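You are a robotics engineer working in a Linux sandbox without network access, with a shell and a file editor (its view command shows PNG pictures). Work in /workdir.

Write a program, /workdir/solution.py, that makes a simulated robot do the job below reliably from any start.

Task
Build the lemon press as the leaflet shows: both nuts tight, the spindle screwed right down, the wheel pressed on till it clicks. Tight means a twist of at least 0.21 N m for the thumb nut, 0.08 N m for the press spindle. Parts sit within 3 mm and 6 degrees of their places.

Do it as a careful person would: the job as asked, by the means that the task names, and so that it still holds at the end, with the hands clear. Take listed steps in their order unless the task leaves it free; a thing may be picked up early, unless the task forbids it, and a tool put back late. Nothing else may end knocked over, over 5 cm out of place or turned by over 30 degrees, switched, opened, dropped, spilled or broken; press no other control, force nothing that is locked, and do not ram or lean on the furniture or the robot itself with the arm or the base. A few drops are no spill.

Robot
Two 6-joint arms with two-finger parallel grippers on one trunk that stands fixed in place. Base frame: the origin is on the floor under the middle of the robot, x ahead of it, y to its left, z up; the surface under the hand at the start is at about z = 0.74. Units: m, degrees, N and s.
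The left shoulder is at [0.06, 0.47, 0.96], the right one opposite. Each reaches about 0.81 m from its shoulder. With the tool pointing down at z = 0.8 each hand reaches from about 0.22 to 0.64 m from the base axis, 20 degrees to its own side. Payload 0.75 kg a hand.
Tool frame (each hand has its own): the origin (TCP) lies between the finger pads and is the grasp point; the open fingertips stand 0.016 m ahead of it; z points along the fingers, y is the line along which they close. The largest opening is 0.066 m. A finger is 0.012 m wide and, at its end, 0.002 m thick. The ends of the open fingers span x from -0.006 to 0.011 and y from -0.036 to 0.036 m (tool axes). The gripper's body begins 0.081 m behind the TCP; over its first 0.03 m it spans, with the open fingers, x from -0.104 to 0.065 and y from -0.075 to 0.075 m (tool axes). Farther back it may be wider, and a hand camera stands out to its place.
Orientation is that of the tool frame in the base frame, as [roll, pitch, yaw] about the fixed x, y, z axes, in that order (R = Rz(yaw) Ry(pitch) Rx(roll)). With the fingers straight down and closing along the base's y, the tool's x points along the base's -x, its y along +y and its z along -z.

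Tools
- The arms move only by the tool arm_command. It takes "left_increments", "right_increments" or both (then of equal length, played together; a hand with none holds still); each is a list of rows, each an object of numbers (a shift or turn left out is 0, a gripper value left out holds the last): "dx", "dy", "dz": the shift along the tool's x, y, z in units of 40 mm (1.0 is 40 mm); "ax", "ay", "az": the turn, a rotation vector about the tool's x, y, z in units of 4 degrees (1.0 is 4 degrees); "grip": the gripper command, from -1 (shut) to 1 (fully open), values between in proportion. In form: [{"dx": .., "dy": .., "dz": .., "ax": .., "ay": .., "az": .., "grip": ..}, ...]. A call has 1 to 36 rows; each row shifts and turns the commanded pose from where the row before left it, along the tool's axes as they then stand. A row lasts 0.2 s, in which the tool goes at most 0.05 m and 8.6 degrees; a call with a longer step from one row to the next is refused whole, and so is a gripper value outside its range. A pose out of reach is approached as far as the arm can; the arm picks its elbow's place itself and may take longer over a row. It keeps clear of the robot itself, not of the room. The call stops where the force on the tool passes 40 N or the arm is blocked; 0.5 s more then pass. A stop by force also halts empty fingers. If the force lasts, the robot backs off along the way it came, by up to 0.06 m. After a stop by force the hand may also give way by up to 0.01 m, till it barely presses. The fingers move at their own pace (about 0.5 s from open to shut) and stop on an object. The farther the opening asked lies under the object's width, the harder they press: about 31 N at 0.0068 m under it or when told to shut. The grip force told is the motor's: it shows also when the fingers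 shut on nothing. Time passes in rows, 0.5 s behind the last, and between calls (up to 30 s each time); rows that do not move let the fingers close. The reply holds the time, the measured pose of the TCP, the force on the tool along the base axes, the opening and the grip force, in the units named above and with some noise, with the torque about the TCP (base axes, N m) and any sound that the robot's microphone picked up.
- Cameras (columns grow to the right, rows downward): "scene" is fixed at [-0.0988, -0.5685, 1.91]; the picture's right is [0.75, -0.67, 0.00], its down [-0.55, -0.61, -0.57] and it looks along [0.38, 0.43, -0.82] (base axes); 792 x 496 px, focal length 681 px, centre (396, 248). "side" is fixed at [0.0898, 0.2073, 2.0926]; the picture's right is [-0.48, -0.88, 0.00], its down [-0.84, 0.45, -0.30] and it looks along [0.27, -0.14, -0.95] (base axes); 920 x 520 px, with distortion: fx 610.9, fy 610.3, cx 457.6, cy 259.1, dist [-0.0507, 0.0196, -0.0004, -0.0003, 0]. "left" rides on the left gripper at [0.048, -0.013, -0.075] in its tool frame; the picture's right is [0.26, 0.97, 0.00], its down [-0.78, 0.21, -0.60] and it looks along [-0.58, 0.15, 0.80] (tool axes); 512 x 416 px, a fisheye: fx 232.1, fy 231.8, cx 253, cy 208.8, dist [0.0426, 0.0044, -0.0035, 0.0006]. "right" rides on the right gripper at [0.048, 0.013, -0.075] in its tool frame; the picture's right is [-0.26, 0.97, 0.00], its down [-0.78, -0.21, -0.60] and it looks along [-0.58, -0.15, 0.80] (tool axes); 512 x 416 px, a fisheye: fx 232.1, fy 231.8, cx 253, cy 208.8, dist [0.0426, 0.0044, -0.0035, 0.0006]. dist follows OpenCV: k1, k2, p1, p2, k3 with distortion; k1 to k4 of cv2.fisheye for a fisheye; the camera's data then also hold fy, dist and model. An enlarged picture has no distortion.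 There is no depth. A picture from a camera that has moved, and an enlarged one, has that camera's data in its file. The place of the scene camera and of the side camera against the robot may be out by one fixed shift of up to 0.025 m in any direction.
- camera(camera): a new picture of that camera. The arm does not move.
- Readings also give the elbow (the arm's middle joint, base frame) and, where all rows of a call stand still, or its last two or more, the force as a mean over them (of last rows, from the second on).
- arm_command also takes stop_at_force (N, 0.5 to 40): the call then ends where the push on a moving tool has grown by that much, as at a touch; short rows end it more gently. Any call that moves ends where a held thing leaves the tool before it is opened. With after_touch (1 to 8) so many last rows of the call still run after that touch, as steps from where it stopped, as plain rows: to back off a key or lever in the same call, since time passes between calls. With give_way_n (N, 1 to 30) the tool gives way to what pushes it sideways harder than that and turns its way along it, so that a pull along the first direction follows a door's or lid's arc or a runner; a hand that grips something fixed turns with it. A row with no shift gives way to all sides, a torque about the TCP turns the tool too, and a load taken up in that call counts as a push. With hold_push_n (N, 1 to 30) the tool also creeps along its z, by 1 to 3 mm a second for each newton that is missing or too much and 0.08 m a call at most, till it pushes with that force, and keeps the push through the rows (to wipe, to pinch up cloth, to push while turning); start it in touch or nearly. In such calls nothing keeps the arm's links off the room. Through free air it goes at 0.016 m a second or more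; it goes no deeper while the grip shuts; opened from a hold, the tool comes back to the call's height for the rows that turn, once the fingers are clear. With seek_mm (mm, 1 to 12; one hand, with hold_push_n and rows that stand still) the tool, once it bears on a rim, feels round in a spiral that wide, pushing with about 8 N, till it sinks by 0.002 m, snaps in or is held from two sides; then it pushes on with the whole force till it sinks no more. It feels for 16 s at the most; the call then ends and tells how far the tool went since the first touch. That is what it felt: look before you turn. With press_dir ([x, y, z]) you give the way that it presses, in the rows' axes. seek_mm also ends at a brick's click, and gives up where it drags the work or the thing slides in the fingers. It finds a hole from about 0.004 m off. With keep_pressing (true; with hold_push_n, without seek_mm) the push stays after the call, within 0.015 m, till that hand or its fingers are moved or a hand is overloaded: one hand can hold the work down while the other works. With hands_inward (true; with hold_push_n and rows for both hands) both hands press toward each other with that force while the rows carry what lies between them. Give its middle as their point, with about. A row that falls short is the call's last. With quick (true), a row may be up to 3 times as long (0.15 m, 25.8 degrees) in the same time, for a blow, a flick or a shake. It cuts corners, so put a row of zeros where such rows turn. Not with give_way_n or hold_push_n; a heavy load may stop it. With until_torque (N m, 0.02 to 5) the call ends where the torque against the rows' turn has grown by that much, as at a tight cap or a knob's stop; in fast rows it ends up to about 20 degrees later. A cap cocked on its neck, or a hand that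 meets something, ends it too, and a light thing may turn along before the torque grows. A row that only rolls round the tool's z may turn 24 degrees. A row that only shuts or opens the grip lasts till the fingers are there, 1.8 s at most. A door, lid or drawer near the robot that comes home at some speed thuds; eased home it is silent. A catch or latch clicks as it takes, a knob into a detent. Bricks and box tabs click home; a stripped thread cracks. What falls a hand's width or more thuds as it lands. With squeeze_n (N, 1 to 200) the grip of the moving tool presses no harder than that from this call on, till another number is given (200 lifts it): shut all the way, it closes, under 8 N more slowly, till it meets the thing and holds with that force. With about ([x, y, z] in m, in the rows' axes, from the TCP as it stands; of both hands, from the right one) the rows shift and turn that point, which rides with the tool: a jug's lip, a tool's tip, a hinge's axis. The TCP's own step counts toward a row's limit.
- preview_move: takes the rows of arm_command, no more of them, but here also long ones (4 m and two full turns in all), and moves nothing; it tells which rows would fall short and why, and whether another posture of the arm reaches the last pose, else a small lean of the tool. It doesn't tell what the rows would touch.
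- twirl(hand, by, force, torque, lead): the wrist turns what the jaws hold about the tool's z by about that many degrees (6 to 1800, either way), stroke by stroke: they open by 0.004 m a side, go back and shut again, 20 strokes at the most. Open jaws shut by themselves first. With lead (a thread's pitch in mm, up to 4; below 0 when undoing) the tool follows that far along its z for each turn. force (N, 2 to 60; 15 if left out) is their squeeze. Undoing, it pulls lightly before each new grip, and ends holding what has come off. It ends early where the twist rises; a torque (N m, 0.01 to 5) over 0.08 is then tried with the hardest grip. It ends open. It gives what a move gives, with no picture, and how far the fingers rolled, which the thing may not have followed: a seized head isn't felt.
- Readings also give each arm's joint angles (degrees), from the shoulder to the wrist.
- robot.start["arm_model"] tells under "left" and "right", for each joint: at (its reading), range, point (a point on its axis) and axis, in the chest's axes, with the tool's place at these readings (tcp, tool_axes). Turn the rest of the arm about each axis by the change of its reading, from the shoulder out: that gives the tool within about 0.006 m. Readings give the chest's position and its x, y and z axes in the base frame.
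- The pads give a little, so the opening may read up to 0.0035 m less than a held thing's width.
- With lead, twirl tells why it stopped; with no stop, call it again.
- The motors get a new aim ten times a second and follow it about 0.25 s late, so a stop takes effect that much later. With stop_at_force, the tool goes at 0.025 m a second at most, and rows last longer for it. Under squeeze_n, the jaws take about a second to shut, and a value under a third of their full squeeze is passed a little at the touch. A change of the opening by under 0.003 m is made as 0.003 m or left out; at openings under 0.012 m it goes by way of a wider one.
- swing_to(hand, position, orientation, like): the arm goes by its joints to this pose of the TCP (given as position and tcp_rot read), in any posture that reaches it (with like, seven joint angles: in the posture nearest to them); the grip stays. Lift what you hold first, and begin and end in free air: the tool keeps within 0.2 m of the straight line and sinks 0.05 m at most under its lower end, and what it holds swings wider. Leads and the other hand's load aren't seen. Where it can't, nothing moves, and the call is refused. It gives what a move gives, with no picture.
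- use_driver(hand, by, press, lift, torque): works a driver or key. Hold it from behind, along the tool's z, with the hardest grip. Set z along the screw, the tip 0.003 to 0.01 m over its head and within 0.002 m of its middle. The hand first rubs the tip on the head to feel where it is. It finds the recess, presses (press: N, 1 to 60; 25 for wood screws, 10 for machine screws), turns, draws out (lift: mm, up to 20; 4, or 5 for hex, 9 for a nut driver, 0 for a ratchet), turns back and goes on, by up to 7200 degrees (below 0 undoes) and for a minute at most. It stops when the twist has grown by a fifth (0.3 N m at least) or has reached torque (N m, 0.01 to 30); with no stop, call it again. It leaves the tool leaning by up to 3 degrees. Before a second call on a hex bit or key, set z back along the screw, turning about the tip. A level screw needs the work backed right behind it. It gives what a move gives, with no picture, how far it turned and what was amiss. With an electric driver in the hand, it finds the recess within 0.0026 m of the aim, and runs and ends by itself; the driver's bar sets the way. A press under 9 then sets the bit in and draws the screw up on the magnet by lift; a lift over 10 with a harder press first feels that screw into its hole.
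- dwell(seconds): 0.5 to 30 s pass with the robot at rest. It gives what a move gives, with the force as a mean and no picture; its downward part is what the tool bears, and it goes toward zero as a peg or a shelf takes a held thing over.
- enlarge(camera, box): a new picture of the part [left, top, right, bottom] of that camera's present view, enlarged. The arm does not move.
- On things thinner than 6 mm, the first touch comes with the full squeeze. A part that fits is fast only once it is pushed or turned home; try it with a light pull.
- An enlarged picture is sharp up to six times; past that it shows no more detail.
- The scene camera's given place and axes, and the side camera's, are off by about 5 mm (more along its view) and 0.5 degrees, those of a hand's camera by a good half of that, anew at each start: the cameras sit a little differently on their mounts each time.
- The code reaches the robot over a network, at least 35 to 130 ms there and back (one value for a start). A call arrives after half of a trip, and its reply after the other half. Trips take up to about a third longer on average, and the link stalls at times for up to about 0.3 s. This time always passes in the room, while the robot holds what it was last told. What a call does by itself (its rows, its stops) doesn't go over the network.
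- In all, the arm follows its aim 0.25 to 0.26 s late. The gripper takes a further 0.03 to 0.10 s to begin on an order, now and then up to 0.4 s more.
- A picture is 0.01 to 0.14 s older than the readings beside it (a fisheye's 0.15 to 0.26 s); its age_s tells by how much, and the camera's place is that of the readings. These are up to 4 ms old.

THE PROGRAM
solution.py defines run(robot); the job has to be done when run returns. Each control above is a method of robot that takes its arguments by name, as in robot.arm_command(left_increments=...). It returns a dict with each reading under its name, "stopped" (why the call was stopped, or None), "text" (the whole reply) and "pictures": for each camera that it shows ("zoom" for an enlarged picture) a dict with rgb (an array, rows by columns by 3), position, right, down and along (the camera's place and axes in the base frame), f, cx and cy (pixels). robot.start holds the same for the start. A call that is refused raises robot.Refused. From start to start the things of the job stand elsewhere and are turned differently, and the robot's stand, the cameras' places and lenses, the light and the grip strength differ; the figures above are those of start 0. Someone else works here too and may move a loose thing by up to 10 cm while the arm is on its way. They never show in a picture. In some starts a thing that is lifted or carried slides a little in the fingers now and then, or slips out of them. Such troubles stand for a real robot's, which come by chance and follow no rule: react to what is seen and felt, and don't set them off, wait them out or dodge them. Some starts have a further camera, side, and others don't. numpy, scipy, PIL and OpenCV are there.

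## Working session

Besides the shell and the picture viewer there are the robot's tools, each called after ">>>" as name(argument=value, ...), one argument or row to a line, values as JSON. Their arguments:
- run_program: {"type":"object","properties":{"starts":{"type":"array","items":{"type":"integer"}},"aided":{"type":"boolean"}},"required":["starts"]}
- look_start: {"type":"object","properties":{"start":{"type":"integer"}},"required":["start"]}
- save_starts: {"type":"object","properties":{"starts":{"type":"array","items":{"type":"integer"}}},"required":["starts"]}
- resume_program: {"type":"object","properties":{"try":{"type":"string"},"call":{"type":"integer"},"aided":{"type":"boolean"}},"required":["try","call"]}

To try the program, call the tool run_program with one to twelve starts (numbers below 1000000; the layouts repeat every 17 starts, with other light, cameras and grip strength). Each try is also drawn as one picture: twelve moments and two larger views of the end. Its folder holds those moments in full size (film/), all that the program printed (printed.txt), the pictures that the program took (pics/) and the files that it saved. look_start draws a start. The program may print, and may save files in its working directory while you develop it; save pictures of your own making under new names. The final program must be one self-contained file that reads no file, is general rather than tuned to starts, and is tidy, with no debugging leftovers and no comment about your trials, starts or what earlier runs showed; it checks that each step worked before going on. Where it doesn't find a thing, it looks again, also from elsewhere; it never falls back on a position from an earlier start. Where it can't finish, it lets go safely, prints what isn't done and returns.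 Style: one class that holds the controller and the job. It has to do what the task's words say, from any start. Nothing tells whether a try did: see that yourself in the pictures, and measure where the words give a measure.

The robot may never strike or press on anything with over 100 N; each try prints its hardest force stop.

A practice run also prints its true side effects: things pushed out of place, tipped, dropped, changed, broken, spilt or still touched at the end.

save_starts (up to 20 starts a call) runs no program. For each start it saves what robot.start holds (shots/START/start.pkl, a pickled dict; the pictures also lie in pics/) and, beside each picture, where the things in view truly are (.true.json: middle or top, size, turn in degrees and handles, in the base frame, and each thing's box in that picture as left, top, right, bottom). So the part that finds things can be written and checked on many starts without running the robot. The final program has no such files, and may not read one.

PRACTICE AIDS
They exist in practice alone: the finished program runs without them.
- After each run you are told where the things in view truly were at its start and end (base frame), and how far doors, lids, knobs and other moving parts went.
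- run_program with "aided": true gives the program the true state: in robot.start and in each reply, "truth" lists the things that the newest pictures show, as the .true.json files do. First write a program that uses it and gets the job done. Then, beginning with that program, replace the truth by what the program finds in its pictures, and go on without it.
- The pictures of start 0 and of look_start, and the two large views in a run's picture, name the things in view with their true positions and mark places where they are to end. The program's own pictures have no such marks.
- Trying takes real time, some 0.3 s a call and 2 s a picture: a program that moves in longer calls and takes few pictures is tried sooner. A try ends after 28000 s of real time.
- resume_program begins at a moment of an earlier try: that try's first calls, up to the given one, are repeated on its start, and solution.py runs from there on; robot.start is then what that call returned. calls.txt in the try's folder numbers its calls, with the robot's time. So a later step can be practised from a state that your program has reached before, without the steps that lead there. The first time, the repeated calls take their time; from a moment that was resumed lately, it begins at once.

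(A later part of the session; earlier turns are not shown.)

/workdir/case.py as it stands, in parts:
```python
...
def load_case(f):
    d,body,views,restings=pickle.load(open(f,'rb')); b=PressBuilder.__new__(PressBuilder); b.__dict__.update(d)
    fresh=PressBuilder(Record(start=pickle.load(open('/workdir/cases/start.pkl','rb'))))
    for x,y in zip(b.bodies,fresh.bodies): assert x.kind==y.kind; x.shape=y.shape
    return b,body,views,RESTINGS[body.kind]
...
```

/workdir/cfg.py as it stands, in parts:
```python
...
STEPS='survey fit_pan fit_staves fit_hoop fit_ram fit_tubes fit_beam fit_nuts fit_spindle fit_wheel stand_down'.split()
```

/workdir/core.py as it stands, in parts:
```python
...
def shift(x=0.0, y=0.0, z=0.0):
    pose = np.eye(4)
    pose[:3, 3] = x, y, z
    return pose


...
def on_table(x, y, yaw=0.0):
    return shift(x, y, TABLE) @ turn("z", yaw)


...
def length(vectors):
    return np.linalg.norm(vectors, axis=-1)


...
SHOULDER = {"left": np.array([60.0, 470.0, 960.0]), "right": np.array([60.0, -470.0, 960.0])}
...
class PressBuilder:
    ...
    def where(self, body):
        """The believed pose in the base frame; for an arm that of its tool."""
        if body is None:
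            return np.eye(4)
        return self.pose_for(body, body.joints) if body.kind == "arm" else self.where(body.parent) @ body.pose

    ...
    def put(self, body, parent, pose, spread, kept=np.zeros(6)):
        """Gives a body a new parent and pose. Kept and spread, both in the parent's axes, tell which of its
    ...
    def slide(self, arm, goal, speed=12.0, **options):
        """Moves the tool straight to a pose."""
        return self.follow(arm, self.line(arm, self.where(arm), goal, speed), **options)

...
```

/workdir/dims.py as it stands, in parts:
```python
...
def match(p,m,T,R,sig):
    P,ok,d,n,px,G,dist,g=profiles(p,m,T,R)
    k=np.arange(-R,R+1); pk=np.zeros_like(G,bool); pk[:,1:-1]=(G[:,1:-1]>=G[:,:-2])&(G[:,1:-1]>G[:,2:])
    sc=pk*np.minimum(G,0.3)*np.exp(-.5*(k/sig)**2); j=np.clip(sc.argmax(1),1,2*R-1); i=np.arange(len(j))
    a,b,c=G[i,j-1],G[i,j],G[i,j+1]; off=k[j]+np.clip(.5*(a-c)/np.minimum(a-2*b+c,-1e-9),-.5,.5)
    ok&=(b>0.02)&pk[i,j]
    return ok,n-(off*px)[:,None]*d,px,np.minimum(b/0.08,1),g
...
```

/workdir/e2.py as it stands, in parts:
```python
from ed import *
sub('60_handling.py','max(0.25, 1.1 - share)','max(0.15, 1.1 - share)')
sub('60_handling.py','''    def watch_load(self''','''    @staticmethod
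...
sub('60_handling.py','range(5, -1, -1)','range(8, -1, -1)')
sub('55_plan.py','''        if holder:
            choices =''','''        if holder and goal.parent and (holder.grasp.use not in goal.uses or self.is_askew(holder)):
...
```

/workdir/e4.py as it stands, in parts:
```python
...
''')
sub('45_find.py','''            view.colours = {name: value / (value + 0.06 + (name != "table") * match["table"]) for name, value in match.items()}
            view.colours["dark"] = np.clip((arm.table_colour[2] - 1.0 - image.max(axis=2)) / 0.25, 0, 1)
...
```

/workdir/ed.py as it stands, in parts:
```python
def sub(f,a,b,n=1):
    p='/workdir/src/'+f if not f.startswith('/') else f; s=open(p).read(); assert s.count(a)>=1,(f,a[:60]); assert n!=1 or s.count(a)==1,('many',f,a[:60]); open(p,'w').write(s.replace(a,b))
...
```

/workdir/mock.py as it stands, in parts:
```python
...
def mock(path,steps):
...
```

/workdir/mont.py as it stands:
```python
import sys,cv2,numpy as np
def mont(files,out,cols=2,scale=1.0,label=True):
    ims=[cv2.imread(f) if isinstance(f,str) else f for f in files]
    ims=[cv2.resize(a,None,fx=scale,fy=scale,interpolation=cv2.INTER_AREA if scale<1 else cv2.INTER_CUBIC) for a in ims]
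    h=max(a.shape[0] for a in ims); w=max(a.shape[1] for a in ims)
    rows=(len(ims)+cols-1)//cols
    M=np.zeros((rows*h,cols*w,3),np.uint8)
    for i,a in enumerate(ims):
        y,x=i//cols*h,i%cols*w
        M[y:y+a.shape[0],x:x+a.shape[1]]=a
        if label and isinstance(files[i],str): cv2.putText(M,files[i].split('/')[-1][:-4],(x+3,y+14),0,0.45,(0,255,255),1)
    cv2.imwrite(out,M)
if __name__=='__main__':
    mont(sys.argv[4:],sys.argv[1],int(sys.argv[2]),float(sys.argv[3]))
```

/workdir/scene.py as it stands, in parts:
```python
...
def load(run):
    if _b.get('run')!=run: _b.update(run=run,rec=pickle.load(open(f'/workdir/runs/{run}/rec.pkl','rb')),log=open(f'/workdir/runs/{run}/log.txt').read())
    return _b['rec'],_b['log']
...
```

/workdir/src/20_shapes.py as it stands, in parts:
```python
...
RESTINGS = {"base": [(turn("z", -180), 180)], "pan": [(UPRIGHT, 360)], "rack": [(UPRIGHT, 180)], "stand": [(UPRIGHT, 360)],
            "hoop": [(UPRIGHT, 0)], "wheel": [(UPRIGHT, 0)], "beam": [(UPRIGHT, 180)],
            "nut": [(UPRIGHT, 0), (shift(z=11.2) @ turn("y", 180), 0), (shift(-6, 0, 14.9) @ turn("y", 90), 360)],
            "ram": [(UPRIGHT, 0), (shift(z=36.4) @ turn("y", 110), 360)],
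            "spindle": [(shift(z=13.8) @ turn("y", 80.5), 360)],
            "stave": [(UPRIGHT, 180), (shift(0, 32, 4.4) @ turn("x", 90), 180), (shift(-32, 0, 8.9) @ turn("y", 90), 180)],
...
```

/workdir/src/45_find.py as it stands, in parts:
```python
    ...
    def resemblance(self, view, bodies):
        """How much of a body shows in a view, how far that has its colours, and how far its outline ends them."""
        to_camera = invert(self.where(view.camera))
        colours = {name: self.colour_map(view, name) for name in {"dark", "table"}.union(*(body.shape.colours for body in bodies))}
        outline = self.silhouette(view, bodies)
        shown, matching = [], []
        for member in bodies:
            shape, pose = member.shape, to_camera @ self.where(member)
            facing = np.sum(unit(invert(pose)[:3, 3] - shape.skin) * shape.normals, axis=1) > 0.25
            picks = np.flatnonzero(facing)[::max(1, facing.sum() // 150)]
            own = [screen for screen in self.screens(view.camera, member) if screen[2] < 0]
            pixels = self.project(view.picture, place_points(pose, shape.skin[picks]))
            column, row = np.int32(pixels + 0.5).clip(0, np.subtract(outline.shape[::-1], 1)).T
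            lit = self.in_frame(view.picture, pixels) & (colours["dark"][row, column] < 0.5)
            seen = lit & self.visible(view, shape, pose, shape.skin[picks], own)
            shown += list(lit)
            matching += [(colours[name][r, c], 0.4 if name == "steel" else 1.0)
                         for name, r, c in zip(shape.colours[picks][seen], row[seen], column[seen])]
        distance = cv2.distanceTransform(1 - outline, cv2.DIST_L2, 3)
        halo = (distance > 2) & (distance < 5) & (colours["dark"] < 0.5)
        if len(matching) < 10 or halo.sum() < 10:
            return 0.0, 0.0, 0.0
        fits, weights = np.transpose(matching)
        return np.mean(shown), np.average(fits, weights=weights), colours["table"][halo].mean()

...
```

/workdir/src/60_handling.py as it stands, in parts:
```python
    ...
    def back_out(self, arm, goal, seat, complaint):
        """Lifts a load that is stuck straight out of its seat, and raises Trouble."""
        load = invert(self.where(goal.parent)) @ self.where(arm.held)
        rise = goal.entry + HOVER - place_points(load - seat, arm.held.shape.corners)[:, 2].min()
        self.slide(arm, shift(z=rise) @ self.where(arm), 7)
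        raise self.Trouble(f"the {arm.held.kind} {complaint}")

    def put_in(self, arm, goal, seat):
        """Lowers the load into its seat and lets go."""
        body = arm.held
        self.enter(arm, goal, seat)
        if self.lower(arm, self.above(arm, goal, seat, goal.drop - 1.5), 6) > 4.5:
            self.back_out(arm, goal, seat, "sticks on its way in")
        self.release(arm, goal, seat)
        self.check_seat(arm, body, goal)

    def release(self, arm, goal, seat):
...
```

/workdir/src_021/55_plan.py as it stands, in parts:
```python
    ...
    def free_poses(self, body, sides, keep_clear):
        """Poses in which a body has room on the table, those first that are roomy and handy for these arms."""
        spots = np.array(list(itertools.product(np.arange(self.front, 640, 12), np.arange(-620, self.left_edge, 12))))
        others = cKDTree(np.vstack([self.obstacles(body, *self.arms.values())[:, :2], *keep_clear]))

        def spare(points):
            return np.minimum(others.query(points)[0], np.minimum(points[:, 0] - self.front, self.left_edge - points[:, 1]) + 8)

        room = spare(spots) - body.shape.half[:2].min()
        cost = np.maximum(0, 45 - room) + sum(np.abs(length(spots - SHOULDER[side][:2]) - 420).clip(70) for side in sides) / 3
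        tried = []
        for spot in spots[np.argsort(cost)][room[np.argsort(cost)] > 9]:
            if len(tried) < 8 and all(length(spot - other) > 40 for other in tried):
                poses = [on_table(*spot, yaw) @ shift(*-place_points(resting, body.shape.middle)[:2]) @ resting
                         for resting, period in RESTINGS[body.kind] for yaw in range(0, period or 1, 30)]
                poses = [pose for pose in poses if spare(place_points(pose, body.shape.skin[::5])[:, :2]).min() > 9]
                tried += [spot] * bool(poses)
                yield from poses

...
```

```bash
cd /workdir; grep -n -B16 -A22 "TROUBLE put_in the stave" runs/021_start63/log.txt | cut -c1-150 | cut -d- -f2- | head -90; awk '/===== fit_ram/,/===== fit_tubes/' runs/021_start57/log.txt | grep -v "confirm base\|confirm pan\|confirm hoop" | cut -c1-130 | sed -n 12,75p
```

```text
  [258] settle L -> None miss [-0.9 -0.7 -0.5] n2 
  [259] set_grip L ->  open 8.0 f 31.9 
 [261] confirm stave -> True [-0.4 -0.2 -0.1 -0.5  0.3 -0. ] [0.92, [0.66, 0.81, 0.38]] 
[261] plan stave -> <left cost 0.21 tilt 0/1 carry>  
[262] travel L -> None miss [-0.1  0.  -2.7] n1 cpu0.8
[263] confirm stave -> True [ 0.   0.1 -0.1  0.1 -0.2 -0.1] [0.86, [0.75, 0.87, 0.0]] 
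[263] confirm base -> True [-0.1 -0.7  0.  -0.1  0.1 -0. ] [0.95, [0.65, 0.68, 0.35]] 
[263] confirm pan -> True [-0.3  0.3  0.2 -0.  -0.  -0.1] [0.85, [0.8, 0.68, 0.17]] 
[263 t401]> put_in L . [ -0.  -40.1   3.  180.    0.    0. ]
 [263 t401]> line_up L . [ -0.  -40.1   3.  180.    0.    0. ] (0,0)
  [265] confirm stave -> True [ 0.4  0.1  0.   0.3 -0.6  0.2] [0.94, [0.6, 0.82, 0.0]] 
  [265] confirm base -> True [ 0.1 -0.5 -0.2 -0.   0.   0. ] [0.95, [0.6, 0.69, 0.27]] 
  [265] confirm pan -> True [-0.3  0.3  0.1 -0.  -0.  -0.1] [0.86, [0.74, 0.65, 0.16]] 
  [267] settle L -> None miss [ 0.  -0.2 -0.5] n2 
 [268] lower L -> -0.51 miss [ 0.1 -0.5 -0.5] n1 
 [269] confirm stave -> False [0. 0. 0. 0. 0. 0.] [0.97, [0.0, 0.0, 0.0], 0.97, [0.0, 0.0, 0.0], 0.97, [0.0, 0.0, 0.0], 0.97, [0.0, 0.0, 0.0]] 
320: TROUBLE put_in the stave is not in the fingers as it should be
[269 t406]> recover
 [270] confirm stave -> False [0. 0. 0. 0. 0. 0.] [0.99, [0.0, 0.0, 0.0], 1.0, [0.0, 0.0, 0.0], 0.97, [0.0, 0.0, 0.0], 1.0, [0.0, 0.0, 0.0]] 
 [270 t406]> put_down L
  [271] travel L -> None miss [ 2.  -1.7  1.6] n1 
  [272] lower L -> 0.73 miss [ 1.8 -1.4  0.7] n1 
  [273] lower L -> 0.84 miss [ 1.7 -1.6  0.8] n1 
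  [274] lower L -> 0.94 miss [ 1.4 -1.4  0.9] n1 
  [276] lower L -> 3.42 miss [ 2.6 -3.6  3.4] n2 
  [278] lower L -> 8.12 miss [ 2.7 -4.6  8.1] n2 
  [279] set_grip L ->  open 28.0 f 0.1 
 [280 t421]> search stave
  [280 t421]> look_round [289.7 178.2 770. ]
   [282] travel L -> None miss [-0.3  1.3  1.8] n2 
   [284] travel L -> None miss [ 2.1 -2.2  2.1] n1 
   [286] travel L -> None miss [-0.1 -0.3 -0.4] n1 
  [287] confirm stave -> True [-3.2  0.3  0.2  0.   0.1  0.1] [0.68, [1.0, 0.88, 0.86], 0.73] 
  [287] confirm stave -> True [-0.6  0.3 -0.1  0.1 -0.  -0.7] [0.68, [1.0, 0.77, 0.87], 0.74] 
  [287] confirm stave -> True [ 0.1 -0.2 -0.   0.  -0.   0.4] [0.6, [1.0, 0.86, 0.87], 0.66] 
[287] plan stave -> <left cost 0.23 tilt 1/0 carry>  
[287 t433]> pick L stave .
 [287 t433]> close_in L stave .
  [288] travel L -> None miss [ 0.2  1.  -0.3] n1 
-
  [294] settle L -> None miss [ 0.   0.5 -1.7] n2 
  [295] set_grip L ->  open 7.7 f 31.8 
 [297] confirm stave -> True [-0.9 -0.1  1.1 -0.1 -0.6  0.3] [0.9, [0.77, 0.82, 0.55]] 
[297] plan stave -> <left cost 0.20 tilt 1/1 carry>  
[298] travel L -> None miss [-0.8  1.6  0.3] n1 
[299] confirm stave -> True [ 0.1  0.1  0.2  0.2 -0.2 -0.1] [0.93, [0.63, 0.85, 0.0]] 
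[299] confirm base -> True [ 0.3 -0.6  0.3 -0.  -0.   0. ] [0.95, [0.64, 0.67, 0.41]] 
[299] confirm pan -> True [-0.3 -0.2 -0.2 -0.   0.  -0.1] [0.85, [0.81, 0.68, 0.17]] 
[299 t450]> put_in L . [ -0.  -40.1   3.  180.    0.    0. ]
 [299 t450]> line_up L . [ -0.  -40.1   3.  180.    0.    0. ] (0,0)
  [301] confirm stave -> True [-0.1  0.   0.1  0.1  0.2  0.1] [0.91, [0.56, 0.82, 0.0]] 
  [301] confirm base -> True [ 0.2  0.1  0.  -0.  -0.   0. ] [0.95, [0.61, 0.72, 0.31]] 
  [301] confirm pan -> True [-0.3 -0.2 -0.  -0.   0.  -0.1] [0.85, [0.77, 0.61, 0.17]] 
  [305] settle L -> None miss [-0.6  0.4 -4.8] n4 
 [306] lower L -> -0.15 miss [-0.8  0.3 -0.1] n1 
 [307] confirm stave -> False [0. 0. 0. 0. 0. 0.] [0.86, [0.0, 0.0, 0.0], 0.89, [0.0, 0.0, 0.0], 0.9, [0.0, 0.0, 0.0], 0.92, [0.0, 0.0, 0.0]] 
362: TROUBLE put_in the stave is not in the fingers as it should be
[307 t458]> recover
 [308] confirm stave -> False [0. 0. 0. 0. 0. 0.] [0.86, [0.0, 0.0, 0.0], 0.87, [0.0, 0.0, 0.0], 0.87, [0.0, 0.0, 0.0], 0.87, [0.0, 0.0, 0.0]] 
 [308 t458]> put_down L
  [309] travel L -> None miss [1.3 1.1 0.4] n1 
  [310] lower L -> -0.46 miss [ 0.7  0.9 -0.5] n1 
  [311] lower L -> 0.45 miss [0.8 0.6 0.5] n1 
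  [312] lower L -> 0.36 miss [0.2 0.5 0.4] n1 
  [314] lower L -> 3.06 miss [0.5 0.4 3.1] n2 
  [316] lower L -> 7.44 miss [ 2.7 -1.3  7.4] n2 
  [317] set_grip L ->  open 28.0 f 0.0 
 [318 t474]> search stave
  [318 t474]> look_round [445.6 182.  770. ]
   [320] travel L -> None miss [-0.2  0.3 -0.6] n2 
   [322] travel L -> None miss [-0.7  0.3 -1.2] n1 
   [324] travel L -> None miss [ 0.6 -1.6  1.3] n1 
  [325] confirm stave -> True [ 1.   0.5 -0.2  0.1 -0.1  0.1] [0.75, [1.0, 0.88, 0.91]] 
  [325] confirm stave -> True [ 0.7  0.8 -0.2  0.1 -0.1  0.2] [0.78, [1.0, 0.83, 0.85]] 
  [325] confirm stave -> True [ 1.   0.6 -0.6  0.1 -0.1  0.1] [0.78, [1.0, 0.88, 0.89]] 
[325] plan stave -> <left cost 0.27 tilt 1/0 carry>  
[325 t486]> pick L stave .
 [325 t486]> close_in L stave .
  [326] travel L -> None miss [-0.2  0.9 -0.5] n1 
[403] plan ram -> <left cost 0.27 tilt 14/15 carry>  
[404] travel L -> None miss [-1.   2.5 -2.9] n1 cpu1.7
[405] confirm ram -> True [ 0.1  0.  -0.1  0.1 -0.1 -0. ] [0.84, [0.67, 0.8, 0.37]] 
[405 t609]> put_in L . [ 0.  0. 15. 45.  0.  0.]
 [405 t609]> line_up L . [ 0.  0. 15. 45.  0.  0.] (0,0)
  [407] confirm ram -> True [ 0.1  0.  -0.1 -0.  -0.1 -0. ] [0.8, [0.66, 0.79, 0.22]] 
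  [411] settle L -> None miss [ 0.2 -0.6 -0.9] n4 
 [413] lower L -> 4.19 miss [ 1.9 -1.1  4.2] n2 
 [413 t619]> line_up L . [ 0.  0. 15. 45.  0.  0.] (0,0)
  [415] confirm ram -> True [-0.5 -0.   0.1 -0.1  1.2 -0. ] [0.89, [0.7, 0.78, 0.27]] 
  [419] settle L -> None miss [ 0.9 -1.  -2.2] n4 
 [421] lower L -> 4.68 miss [ 1.4 -0.1  4.7] n2 
 [421 t628]> line_up L . [ 0.  0. 15. 45.  0.  0.] (1.20,0)
  [423] confirm ram -> True [-0.6  0.1  0.1  0.4  1.6 -0. ] [0.86, [0.69, 0.79, 0.27]] 
  [427] settle L -> None miss [ 0.6 -1.6 -1.1] n4 
 [429] lower L -> 4.75 miss [0.9 0.1 4.8] n2 
 [429 t637]> line_up L . [ 0.  0. 15. 45.  0.  0.] (-0.60,1)
  [431] confirm ram -> True [-0.2  0.  -0.   0.2  0.8 -0. ] [0.87, [0.61, 0.81, 0.28]] 
  [431] settle L -> None miss [ 0.7 -0.4  1.3] n0 
 [433] lower L -> 5.18 miss [ 0.7 -0.4  5.2] n2 
 [433 t641]> line_up L . [ 0.  0. 15. 45.  0.  0.] (-0.60,-1)
  [435] confirm ram -> True [-0.4  0.1  0.1  0.2  0.9  0. ] [0.87, [0.6, 0.81, 0.26]] 
  [439] settle L -> None miss [-0.3 -0.1 -2.8] n4 
 [441] lower L -> 4.67 miss [ 1.7 -1.3  4.7] n2 
 [441 t650]> line_up L . [ 0.  0. 15. 45.  0.  0.] (-2,0)
  [443] confirm ram -> True [-0.7  0.2  0.   0.6  2.  -0. ] [0.86, [0.64, 0.81, 0.18]] 
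  [447] settle L -> None miss [ 0.6 -1.2 -3. ] n4 
 [449] lower L -> 4.97 miss [ 1.1 -0.8  5. ] n2 
 [449 t659]> line_up L . [ 0.  0. 15. 45.  0.  0.] (1,1.70)
  [451] confirm ram -> True [-0.9  0.2  0.1  0.6  2.6  0. ] [0.87, [0.64, 0.81, 0.15]] 
  [453] confirm ram -> True [-0.1  0.   0.   0.1  0.4  0. ] [0.85, [0.61, 0.8, 0.18]] 
  [457] settle L -> None miss [-0.6 -1.6 -1. ] n4 
 [459] lower L -> 2.99 miss [ 2.4 -1.9  3. ] n2 
 [460] confirm ram -> True [-1.6  0.1  0.3  0.2  3.8  0. ] [0.9, [0.59, 0.8, 0.12]] 
 [460 t669]> line_up L . [ 0.  0. 15. 45.  0.  0.] (1,-1.70)
  [462] confirm ram -> True [-0.1  0.   0.1  0.2  0.5 -0. ] [0.86, [0.59, 0.8, 0.31]] 
  [465] settle L -> None miss [-0.2  0.  -0.9] n3 
 [467] lower L -> 4.82 miss [ 1.9 -1.2  4.8] n2 
 TROUBLE put_in the ram does not go in
[468 t679]> recover
 [469] confirm ram -> True [-0.4  0.1  0.   0.4  1.2 -0. ] [0.84, [0.56, 0.81, 0.36]] 
[469] plan ram -> <left cost 0.86 tilt 29/30 carry>  
[470] travel L -> None miss [-0.7  0.2 -1.8] n1 
[471] confirm ram -> True [ 0.1 -0.  -0.   0.1  0.3  0. ] [0.92, [0.62, 0.8, 0.35]] 
[471 t681]> put_in L . [ 0.  0. 15. 60.  0.  0.]
 [471 t681]> line_up L . [ 0.  0. 15. 60.  0.  0.] (0,0)
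  [473] confirm ram -> True [ 0. -0. -0. -0. -0.  0.] [0.88, [0.56, 0.82, 0.29]] 
  [477] settle L -> None miss [-1.  -0.2 -2.8] n4 
 [479] lower L -> 5.01 miss [ 1.6 -2.9  5. ] n2 
 [479 t690]> line_up L . [ 0.  0. 15. 60.  0.  0.] (0,0)
  [481] confirm ram -> True [-0.5  0.2  0.   0.6  1.3  0. ] [0.88, [0.55, 0.82, 0.22]] 
  [485] settle L -> None miss [ 0.9 -1.6  0.2] n4 
 [487] lower L -> 5.18 miss [-0.2 -2.1  5.2] n2 
 [487 t699]> line_up L . [ 0.  0. 15. 60.  0.  0.] (1.20,0)
  [489] confirm ram -> True [-0.5  0.2  0.1  0.7  1.5 -0. ] [0.94, [0.62, 0.8, 0.21]] 
  [493] settle L -> None miss [ 0.6 -2.1 -2.1] n4 
 [495] lower L -> 5.39 miss [ 0.2 -1.   5.4] n2 
 [495 t708]> line_up L . [ 0.  0. 15. 60.  0.  0.] (-0.60,1)
  [497] confirm ram -> True [-0.   0.   0.   0.1  0.2  0. ] [0.92, [0.53, 0.81, 0.29]] 
  [501] settle L -> None miss [ 0.6 -1.8  3.4] n4 
 [503] lower L -> 4.80 miss [ 0.9 -1.8  4.8] n2 
 [503 t718]> line_up L . [ 0.  0. 15. 60.  0.  0.] (-0.60,-1)
  [505] confirm ram -> True [-0.7  0.2  0.1  0.5  1.6  0. ] [0.88, [0.56, 0.81, 0.24]] 
  [509] settle L -> None miss [ 2.3 -0.   0.5] n4 
```

```bash
cd /workdir && export OMP_NUM_THREADS=1 && awk '/===== fit_ram/,/===== fit_tubes/' runs/021_start57/log.txt | grep -v "confirm base\|confirm pan" | cut -c1-130 | sed -n '14,22p;100,170p'; python3 show.py 021_start63 269 -o -s 1.3 -c 60,30,450,380 -n 1; cp v/a.png v/b1.png; python3 show.py 021_start57 392 407 460 -o -s 1.3 -c 60,30,450,380 -n 3; python3 mont.py v/c.png 2 1 v/b1.png v/a.png >/dev/null; python3 -c "
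import cv2,numpy as np
cv2.imwrite('v/c.png',np.hstack([cv2.imread('v/b1.png'),cv2.imread('v/a.png')]))"
```

```text
[405] confirm ram -> True [ 0.1  0.  -0.1  0.1 -0.1 -0. ] [0.84, [0.67, 0.8, 0.37]] 
[405] confirm hoop -> True [ 0.1 -0.1  0.1  0.  -0.   0. ] [0.9, [0.8, 0.88, 0.07]] 
[405 t609]> put_in L . [ 0.  0. 15. 45.  0.  0.]
 [405 t609]> line_up L . [ 0.  0. 15. 45.  0.  0.] (0,0)
  [407] confirm ram -> True [ 0.1  0.  -0.1 -0.  -0.1 -0. ] [0.8, [0.66, 0.79, 0.22]] 
  [407] confirm hoop -> True [-0.1 -0.1  0.   0.   0.  -0. ] [0.9, [0.82, 0.87, 0.09]] 
  [411] settle L -> None miss [ 0.2 -0.6 -0.9] n4 
 [413] lower L -> 4.19 miss [ 1.9 -1.1  4.2] n2 
 [413 t619]> line_up L . [ 0.  0. 15. 45.  0.  0.] (0,0)
 [511] plan ram -> None  
 [511] plan ram -> None  
 [511] plan ram -> None  
 [511] plan ram -> None  
 [511] plan ram -> None  
 [511] plan ram -> None  
 [511] plan ram -> None  
 [511] plan ram -> None  
 [511] plan ram -> None  
 [511] plan ram -> None  
 [511] plan ram -> None  
 [511] plan ram -> None  
 [511] plan ram -> None  
 [511] plan ram -> None  
 [511] plan ram -> None  
 [511] plan ram -> None  
 [511] plan ram -> None  
 [511] plan ram -> None  
 [511] plan ram -> None  
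 [511] plan ram -> None  
 [511] plan ram -> None  
 [511] plan ram -> None  
 [511] plan ram -> None  
 [511] plan ram -> None  
 [511] plan ram -> None  
 [511] plan ram -> None  
 [511] plan ram -> None  
 [511] plan ram -> None  
 [511] plan ram -> None  
 [511] plan ram -> None  
 [511] plan ram -> None  
 [511] plan ram -> None  
 [511] plan ram -> None  
 [511] plan ram -> None  
 [511] plan ram -> None  
 [511] plan ram -> None  
 [511] plan ram -> None  
 [511] plan ram -> None  
 [511] plan ram -> None  
 [511] plan ram -> None  
 [511] plan ram -> None  
 [511] plan ram -> None  
 [511] plan ram -> None  
 [511] plan ram -> None  
 [511] plan ram -> None  
 [511] plan ram -> None  
 [511] plan ram -> None  
 [511] plan ram -> None  
 [511] plan ram -> None  
 [511] plan ram -> None  
 [511] plan ram -> None  
 [511] plan ram -> None  
 [511] plan ram -> None  
 [511] plan ram -> None  
 [511] plan ram -> None  
 [511] plan ram -> None  
 [511] plan ram -> None  
 [511] plan ram -> None  
 [511] plan ram -> None  
 [511] plan ram -> None  
 [511] plan ram -> None  
 [511] plan ram -> None  
 [511] plan ram -> None  
 [511] plan ram -> None  
 [511] plan ram -> None  
 [511] plan ram -> None  
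 [511] plan ram -> None  
 [511] plan ram -> None  
 [511] plan ram -> None  
 [511] plan ram -> None  
 [511] plan ram -> None  
```

View /workdir/v/c.png

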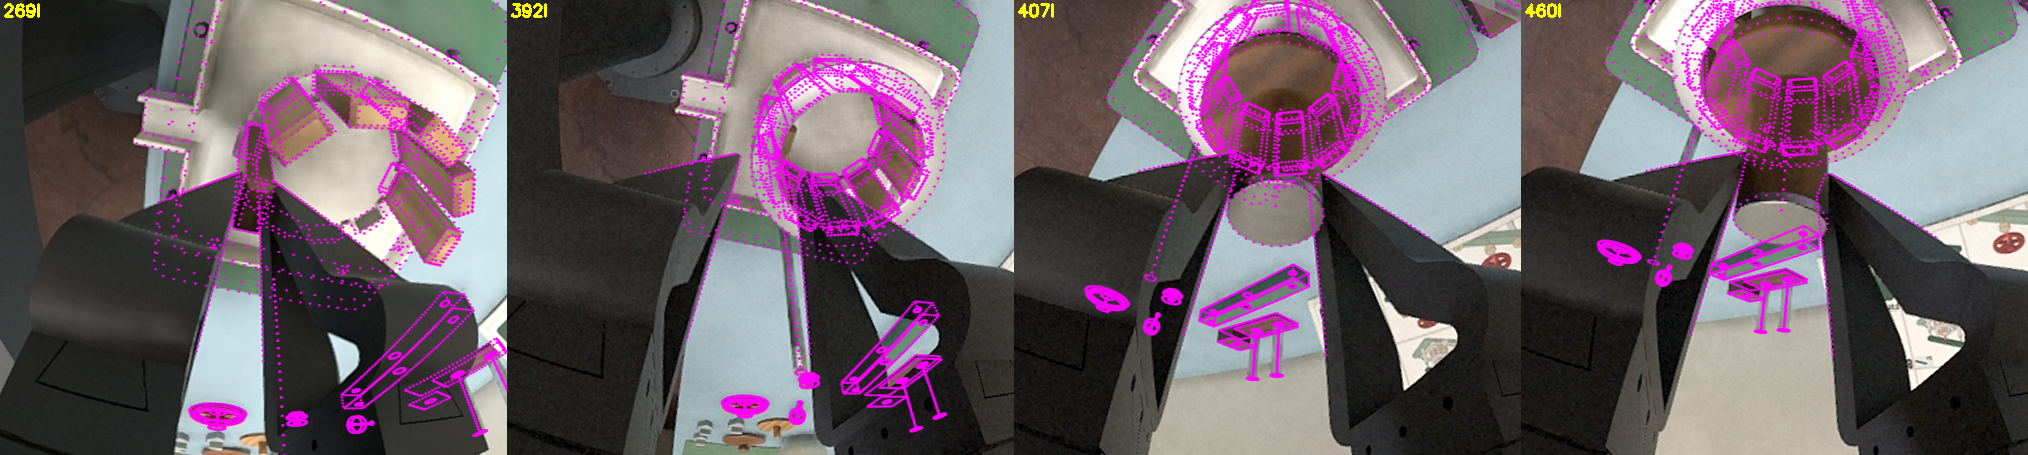

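```bash
cd /workdir && export OMP_NUM_THREADS=1 && awk '/===== fit_hoop/,/===== fit_tubes/' runs/021_start57/log.txt | grep -v "confirm base\|confirm pan\|plan ram -> None" | cut -c1-130 | sed -n '8,28p;118,160p'; python3 - <<'E'
import pickle
r=pickle.load(open('runs/021_start57/rec.pkl','rb')); print([k for k in range(360,560) if r[k]['pictures']])
E
python3 show.py 021_start57 368 381 384 392 407 555 -s 2.6 -c 150,20,400,240 -n 3
```

```text
  [373] settle L -> None miss [-0.4  0.2  1.3] n0 
  [374] settle L -> None miss [-0.8  0.5 -0.5] n0 
  [375] set_grip L ->  open 11.8 f 29.4 
 [377] confirm hoop -> True [ 0.2 -0.5  0.3  0.3 -0.4  0. ] [0.95, [0.64, 0.89, 0.82]] 
[377] plan hoop -> <left cost 0.59 tilt 0/1 carry>  
[378] travel L -> None miss [-0.3  1.1 -1.9] n1 cpu1.4
[379] confirm hoop -> True [-0.1  0.   0.2  0.1  0.4  0. ] [0.91, [0.6, 0.9, 0.42]] 
[379 t571]> put_in L . [ 0.  0. 55. 60.  0.  0.]
 [379 t571]> line_up L . [ 0.  0. 55. 60.  0.  0.] (0,0)
  [381] confirm hoop -> True [-0.1  0.   0.1  0.   0.3  0. ] [0.91, [0.61, 0.89, 0.36]] 
  [385] settle L -> None miss [-0.5  0.1 -2.3] n4 
 [386] lower L -> 1.42 miss [ 0.9 -0.5  1.4] n1 
 [387] confirm hoop -> True [ 0.  -0.   0.   0.1  0.1  0. ] [0.93, [0.61, 0.89, 0.26]] 
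 [389] lower L -> 3.21 miss [0.3 0.3 3.2] n2 
 [390] set_grip L ->  open 21.7 f 0.1 
 [391 t585]> check_seat L hoop .
  [392] confirm hoop -> True [ 0.3  0.7  0.6 -0.   0.7 -0. ] [0.84, [0.72, 0.91, 0.15]] 
  [392] confirm hoop -> True [ 0.5  0.6  0.1 -0.   0.  -0. ] [0.84, [0.72, 0.91, 0.15]] 
===== fit_ram 392 t 585.4 real 780 cpu 91
[392] plan ram -> <left cost 0.44 tilt 15/15 carry>  
[392 t585]> pick L ram .
[510 t726]> recover
 [511] confirm ram -> True [ 0.1 -0.   0.   0.   0.3  0. ] [0.88, [0.55, 0.82, 0.42]] 
[511 t726]> set_aside ram .
 [511] plan ram -> <left cost 1.33 tilt 34/36 carry>  
 [511] plan ram -> <left cost 0.44 tilt 15/15 carry>  
 [511] plan ram -> <left cost 1.33 tilt 34/36 carry>  
 [512] travel L -> None miss [ 0.9 -0.1  0.8] n1 
 [513] confirm ram -> True [-0.1  0.   0.   0.1  0.  -0. ] [0.91, [0.95, 0.82, 0.61]] 
 [513 t733]> put_in L . [498. 244. 740.  45.   0.   0.]
  [513 t733]> line_up L . [498. 244. 740.  45.   0.   0.] (0,0)
   [515] confirm ram -> True [ 0.  0. -0.  0. -0. -0.] [0.93, [0.9, 0.81, 0.64]] 
   [516] settle L -> None miss [-0.8  0.2 -0.2] n1 
  [517] lower L -> 0.49 miss [-0.6 -1.2  0.5] n1 
  [518] lower L -> 1.49 miss [-0.3 -1.8  1.5] n1 
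  [519] set_grip L ->  open 37.6 f 0.0 
  [520 t741]> check_seat L ram .
   [521] confirm ram -> True [-1.4 -1.9 -0.5 -0.   0.1 -0.1] [0.92, [0.92, 0.86, 0.74]] 
[521] plan ram -> <left cost 0.44 tilt 15/15 carry>  
[521 t741]> pick L ram .
 [521 t741]> close_in L ram .
  [523] travel L -> None miss [ 0.4  0.2 -0.7] n2 
  [524] confirm ram -> True [-0.2 -0.4  0.  -0.  -0.  -0. ] [0.85, [0.98, 0.84, 0.88]] 
  [526] confirm ram -> True [ 0.1  0.1 -0.2  0.   0.   0. ] [0.93, [0.98, 0.84, 0.86]] 
  [526] settle L -> None miss [0.5 0.3 0.6] n0 
  [527] settle L -> None miss [0.3 0.  1.6] n0 
  [528] set_grip L ->  open 27.0 f 29.0 
 [530] confirm ram -> True [ 0.1 -0.6  0.4 -0.2  0.2 -0. ] [0.87, [0.94, 0.83, 0.84]] 
[530] plan ram -> <left cost 0.24 tilt 15/15 carry>  
[531] travel L -> None miss [ 1.   1.5 -0.7] n1 cpu2.1
[532] confirm ram -> True [ 0.1 -0.1 -0.1 -0.2 -0.1 -0. ] [0.82, [0.73, 0.74, 0.35]] 
[532] confirm hoop -> True [-0.   0.2 -0.  -0.  -0.  -0. ] [0.86, [0.83, 0.89, 0.03]] 
[532 t759]> put_in L . [  0.   0.  15. 105.   0.   0.]
 [532 t759]> line_up L . [  0.   0.  15. 105.   0.   0.] (-2,0)
  [534] confirm ram -> True [ 0.  -0.1 -0.1  0.  -0.  -0. ] [0.89, [0.74, 0.74, 0.29]] 
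  [534] confirm hoop -> True [-0.   0.2  0.  -0.  -0.  -0. ] [0.85, [0.81, 0.88, 0.1]] 
  [538] settle L -> None miss [ 0.3  1.  -3.6] n4 
 [540] lower L -> 4.08 miss [ 1.9 -1.7  4.1] n2 
 [540 t769]> line_up L . [  0.   0.  15. 105.   0.   0.] (1,1.70)
  [542] confirm ram -> True [-0.5  0.7  0.1  2.   1.2 -0. ] [0.82, [0.74, 0.75, 0.22]] 
  [542] confirm hoop -> True [-0.2  0.1 -0.  -0.  -0.  -0. ] [0.84, [0.79, 0.88, 0.08]] 
  [546] settle L -> None miss [ 1.9 -1.8 -1.3] n4 
 [547] lower L -> -2.70 miss [ 1.5  0.3 -2.7] n1 
 [548] confirm ram -> True [-0.1  0.1  0.   0.6  0.2 -0. ] [0.88, [0.66, 0.75, 0.23]] 
[360, 364, 368, 371, 373, 377, 379, 381, 387, 392, 395, 397, 403, 405, 407, 415, 423, 431, 435, 443, 451, 453, 460, 462, 469, 471, 473, 481, 489, 497, 505, 511, 513, 515, 521, 524, 526, 530, 532, 534, 542, 548, 555, 559]
```

View /workdir/v/a.png

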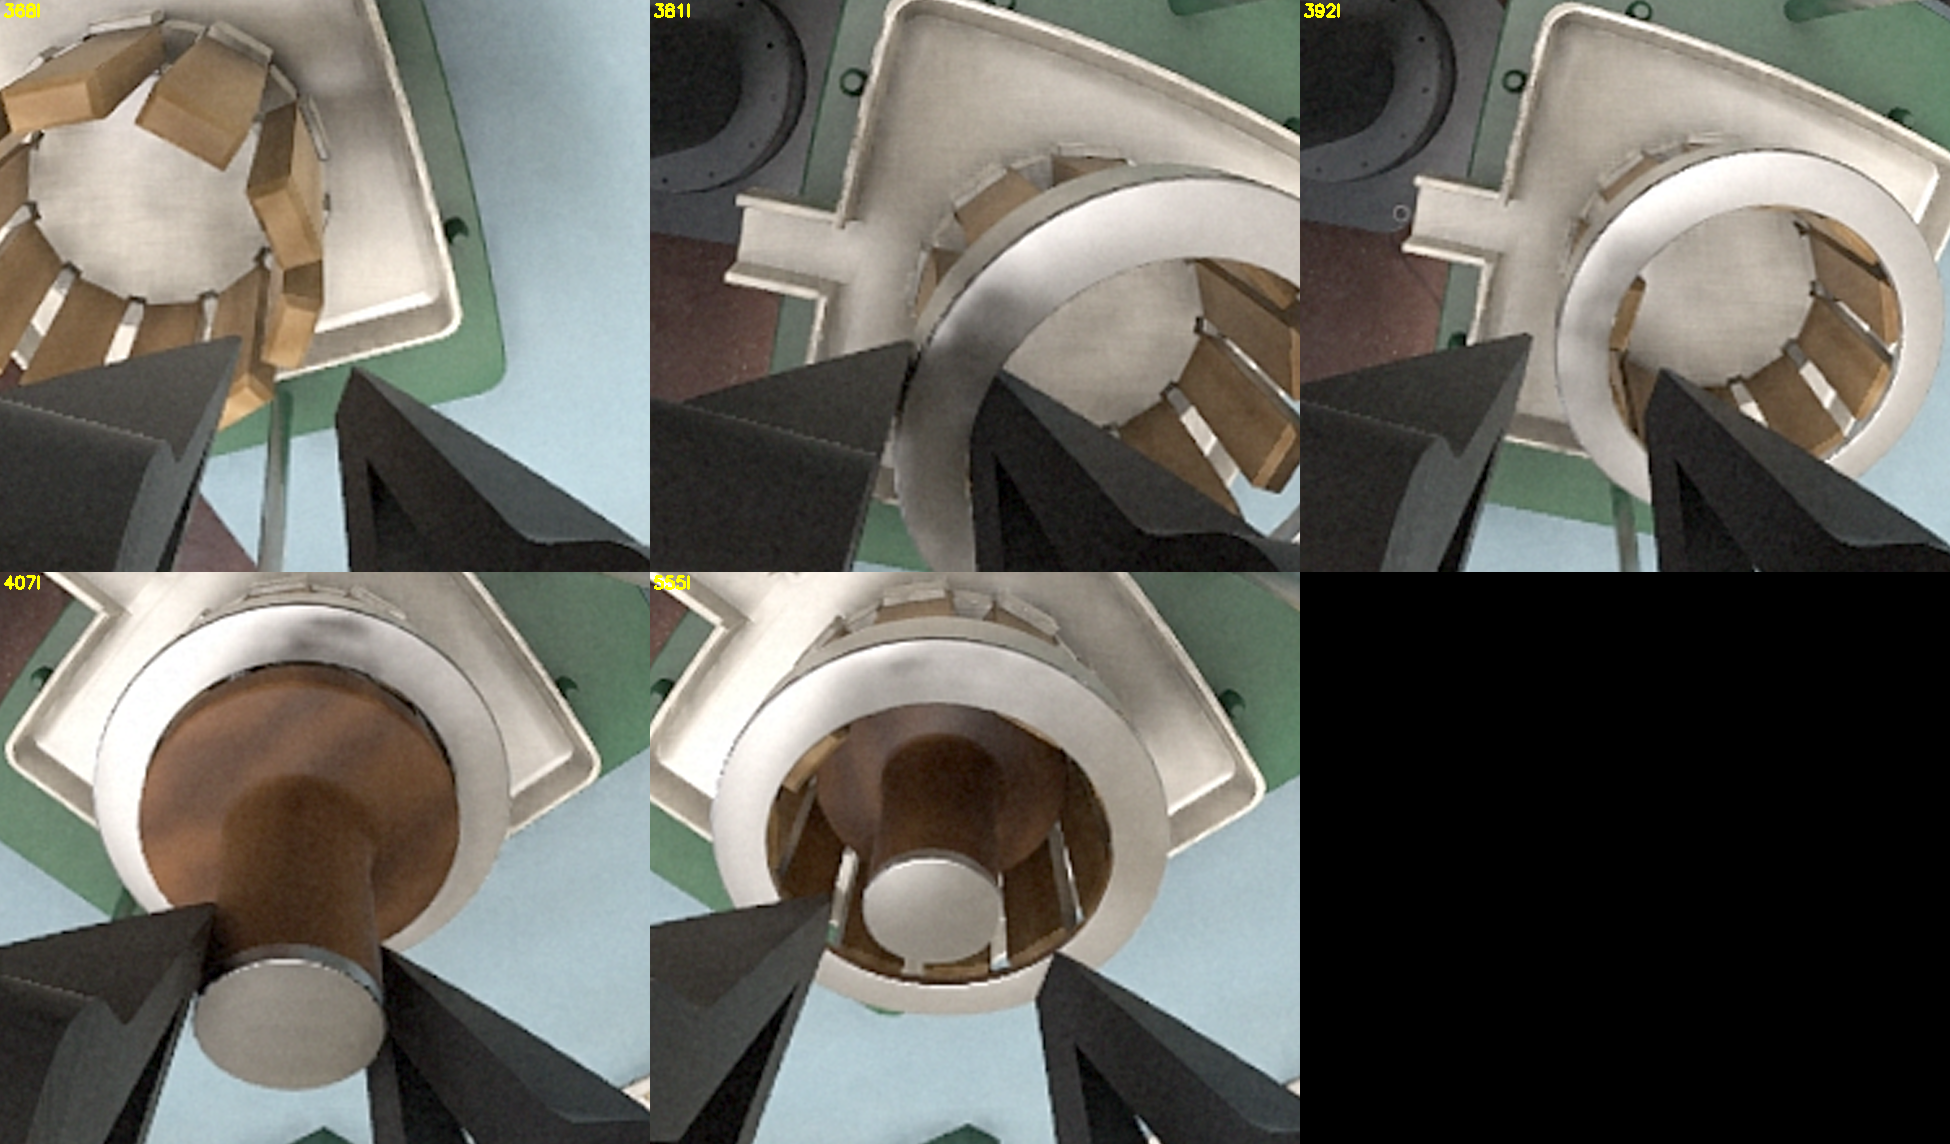

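```bash
cd /workdir && for d in runs/019_* runs/02[01]_*; do h=$(awk '/===== fit_hoop/,/===== fit_ram/' $d/log.txt | grep "lower L\|lower R" | awk '{printf "%s ",$5}'); echo -n "${d#runs/} hoop lags $h|"; for s in ram tubes beam nuts spindle wheel; do echo -n " $s $(awk "/===== fit_$s/{f=1;next} /=====/{f=0} f" $d/log.txt | grep -c '> line_up')"; done; echo " staves $(awk "/===== fit_staves/{f=1;next} /=====/{f=0} f" $d/log.txt | grep -c '> line_up')"; done
```

```text
019_start17 hoop lags 0.05 1.91 | ram 2 tubes 2 beam 1 nuts 2 spindle 1 wheel 1 staves 11
019_start18 hoop lags -0.44 1.04 | ram 1 tubes 2 beam 2 nuts 2 spindle 2 wheel 4 staves 10
019_start19 hoop lags -0.04 1.60 | ram 2 tubes 2 beam 2 nuts 2 spindle 2 wheel 1 staves 12
019_start20 hoop lags 1.76 3.16 | ram 1 tubes 2 beam 1 nuts 2 spindle 1 wheel 1 staves 13
019_start22 hoop lags 0.61 1.25 | ram 2 tubes 2 beam 2 nuts 3 spindle 1 wheel 1 staves 13
019_start23 hoop lags -0.12 0.89 | ram 1 tubes 2 beam 1 nuts 6 spindle 1 wheel 2 staves 11
019_start26 hoop lags 2.02 2.95 | ram 1 tubes 2 beam 1 nuts 2 spindle 1 wheel 2 staves 11
019_start27 hoop lags 0.92 2.24 | ram 1 tubes 0 beam 0 nuts 0 spindle 0 wheel 0 staves 10
019_start28 hoop lags 1.07 1.77 | ram 1 tubes 3 beam 1 nuts 2 spindle 4 wheel 6 staves 10
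019_start31 hoop lags -0.63 0.91 | ram 1 tubes 2 beam 1 nuts 2 spindle 3 wheel 1 staves 12
020_start29 hoop lags 2.84 4.31 | ram 1 tubes 2 beam 1 nuts 6 spindle 1 wheel 16 staves 17
020_start32 hoop lags -0.44 0.95 | ram 1 tubes 2 beam 1 nuts 0 spindle 0 wheel 0 staves 22
020_start33 hoop lags 0.28 1.60 | ram 1 tubes 0 beam 0 nuts 0 spindle 0 wheel 0 staves 10
020_start38 hoop lags 0.05 0.70 | ram 1 tubes 2 beam 1 nuts 2 spindle 1 wheel 1 staves 14
020_start40 hoop lags -0.02 0.47 | ram 1 tubes 2 beam 1 nuts 9 spindle 1 wheel 5 staves 11
020_start41 hoop lags -0.08 0.94 | ram 1 tubes 2 beam 1 nuts 2 spindle 1 wheel 1 staves 10
020_start42 hoop lags -0.68 1.08 | ram 1 tubes 2 beam 1 nuts 3 spindle 2 wheel 1 staves 10
020_start44 hoop lags -0.77 0.58 | ram 2 tubes 2 beam 1 nuts 2 spindle 2 wheel 1 staves 10
020_start45 hoop lags 1.31 0.94 | ram 1 tubes 3 beam 1 nuts 2 spindle 1 wheel 2 staves 18
020_start47 hoop lags 0.09 1.37 | ram 1 tubes 2 beam 1 nuts 2 spindle 2 wheel 1 staves 11
021_start51 hoop lags 0.38 -0.38 | ram 2 tubes 2 beam 1 nuts 2 spindle 1 wheel 2 staves 11
021_start52 hoop lags -0.28 0.91 | ram 1 tubes 2 beam 1 nuts 2 spindle 2 wheel 1 staves 11
021_start53 hoop lags 1.00 2.18 | ram 2 tubes 2 beam 2 nuts 1 spindle 0 wheel 0 staves 10
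021_start54 hoop lags 1.36 2.54 | ram 2 tubes 2 beam 1 nuts 2 spindle 1 wheel 1 staves 13
021_start56 hoop lags -0.96 -0.07 | ram 1 tubes 2 beam 1 nuts 2 spindle 1 wheel 1 staves 10
021_start57 hoop lags 1.42 3.21 | ram 16 tubes 2 beam 1 nuts 3 spindle 1 wheel 2 staves 10
021_start60 hoop lags -0.07 1.50 | ram 1 tubes 2 beam 1 nuts 2 spindle 1 wheel 1 staves 10
021_start63 hoop lags 0.15 1.96 | ram 1 tubes 2 beam 1 nuts 2 spindle 1 wheel 1 staves 13
021_start66 hoop lags 0.74 2.28 | ram 1 tubes 2 beam 1 nuts 2 spindle 1 wheel 2 staves 10
021_start67 hoop lags -0.29 0.12 | ram 1 tubes 0 beam 0 nuts 0 spindle 0 wheel 0 staves 11
```

```bash
cd /workdir && export OMP_NUM_THREADS=1 && python3 - <<'E'
from ed import *
sub('45_find.py','''        if len(matching) < 10 or halo.sum() < 10:
            return 0.0, 0.0, 0.0
''','''        if len(matching) < 10 or halo.sum() < 10:
            return 0.0, 0.27, 0.0
''')
sub('45_find.py','''        """How much of a body shows in a view, how far that has its colours, and how far its outline ends them."""''','''        """How much of a body shows in a view, how far that has its colours, and how far its outline ends them.
        Colours that cannot be made out count as a poor match."""''')
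sub('60_handling.py','''            self.back_out(arm, goal, seat, "sticks on its way in")
''','''            self.back_out(arm, goal, seat, "sticks on its way in")
        if goal.drop:
            self.slide(arm, shift(z=1.5) @ self.where(arm), 3)
''')
sub('55_plan.py','''        cost = np.maximum(0, 45 - room) + sum(np.abs(length(spots - SHOULDER[side][:2]) - 420).clip(70) for side in sides) / 3
''','''        cost = (np.maximum(0, 45 - room) + length(spots - self.where(body)[:2, 3]) / 20
                + sum(np.abs(length(spots - SHOULDER[side][:2]) - 420).clip(70) for side in sides) / 3)
''')
sub('55_plan.py','those first that are roomy and handy for these arms','those first that are roomy, near and handy for these arms')
E
cat > t65.py <<'E'
# mock with parts lying in other restings: t65.py kind:index ... lay/..
from mock import *
import mock as M
exec(open('cfg.py').read())
start=pickle.load(open('cases/start.pkl','rb')); fresh=PressBuilder(Record(start=start)); rng=np.random.default_rng(1)
todo=[a.split(':') for a in sys.argv[1:] if ':' in a]
class L(Mock):
    def fit_pan(s):
        for x,y in zip(s.bodies,fresh.bodies): x.shape=y.shape
        for kind,i in todo:
            for x in [x for x in s.bodies if x.kind==kind][:2]:
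                T=s.where(x); R=RESTINGS[kind][int(i)][0]
                if x.parent is not None: T=next(itertools.islice(s.free_poses(x,['right'],()),0,None))
                s.put(x,None,on_table(*T[:2,3],rng.uniform(0,360))@R,np.zeros(6))
        super().fit_pan()
M.Mock=L
for p in sys.argv[1:]:
    if ':' not in p: print(p,mock(p,STEPS[1:])[1].replace('staveL','sL'),flush=True)
E
cat m2.sh; (python3 t65.py nut:1 lay/{0,1,2,3}.pkl > v/o1.txt 2>&1 & python3 t65.py nut:1 lay/{4,5,6,16}.pkl > v/o2.txt 2>&1; wait); cat v/o1.txt v/o2.txt | cut -c1-520
```

```text
export OMP_NUM_THREADS=1 OPENBLAS_NUM_THREADS=1; python3 build.py; A=("$@"); h=$(( (${#A[@]}+1)/2 ))
(python3 mock.py "${A[@]:0:$h}" > v/o1.txt 2>&1 & sleep 1; python3 mock.py "${A[@]:$h}" > v/o2.txt 2>&1; wait); cat v/o1.txt v/o2.txt
lay/0.pkl t467 looks136 cpu54 nutL0>0t nutR0>0t panR15>15 BASE(368,32,-90;front 278) sssssssssshoopL0>0 ramL0>0 tubeR45>45 tubeR15>15 beamR15>15 nutL50>40t TROUBLE no hand can take the nut where it belongs
lay/1.pkl t523 looks142 cpu141 nutL0>0t nutR0>0t panR0>0 BASE(340,16,-90;front 246) sssssssssshoopL0>0 ramL0>0 tubeR30>30 tubeR15>15 beamR15>15 nutL50>42t TROUBLE no hand can take the nut where it belongs
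lay/2.pkl t546 looks155 cpu67 nutL0>0t nutR0>0t panR15>15 BASE(332,56,-90;front 238) sssssssssshoopL0>0 ramL15>15 tubeR45>45 tubeR15>15 beamR15>15 nutL50>42t nutL40>50t nutL0>0 nutR50>42t TROUBLE no hand can take the nut where it belongs
lay/3.pkl t471 looks136 cpu127 nutL0>0t nutR0>0t panR0>0 BASE(324,8,-90;front 230) sssssssssshoopL0>0 ramL0>0 tubeR30>30 tubeR30>30 beamR0>0 nutL50>42t TROUBLE no hand can take the nut where it belongs
lay/4.pkl t527 looks148 cpu141 nutL0>0t nutR0>0t panR0>0t panR15>15 BASE(376,36,-90;front 286) sssssssssshoopL0>0 ramL0>0 tubeR45>45 tubeR30>30 beamR15>15 nutL50>42t TROUBLE no hand can take the nut where it belongs
lay/5.pkl t466 looks136 cpu139 nutL0>0t nutR0>0t panR15>15 BASE(340,28,-90;front 246) sssssssssshoopL0>0 ramL0>0 tubeR30>30 tubeR30>30 beamR15>15 nutL50>42t TROUBLE no hand can take the nut where it belongs
lay/6.pkl t471 looks136 cpu47 nutL0>0t nutR0>0t panR0>0 BASE(352,-12,-90;front 286) sL15>15 sL15>15 ssssssL15>15 sL30>30 sL15>15 hoopL0>0 ramL15>15 tubeR30>30 tubeR15>15 beamR0>0 nutL50>42t TROUBLE no hand can take the nut where it belongs
lay/16.pkl t732 looks198 cpu41 nutL0>0t nutR0>0t panR0>0 BASE(332,12,-90;front 238) sssssssssshoopL0>0 ramL0>0 tubeR30>30 tubeR15>15 beamR0>0 nutL50>42t nutL40>50t nutL0>0 nutR50>42t nutR42>50t nutR0>0 spindleR37>21t spindleR1 spindleL45>0 wheelR15>15
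```

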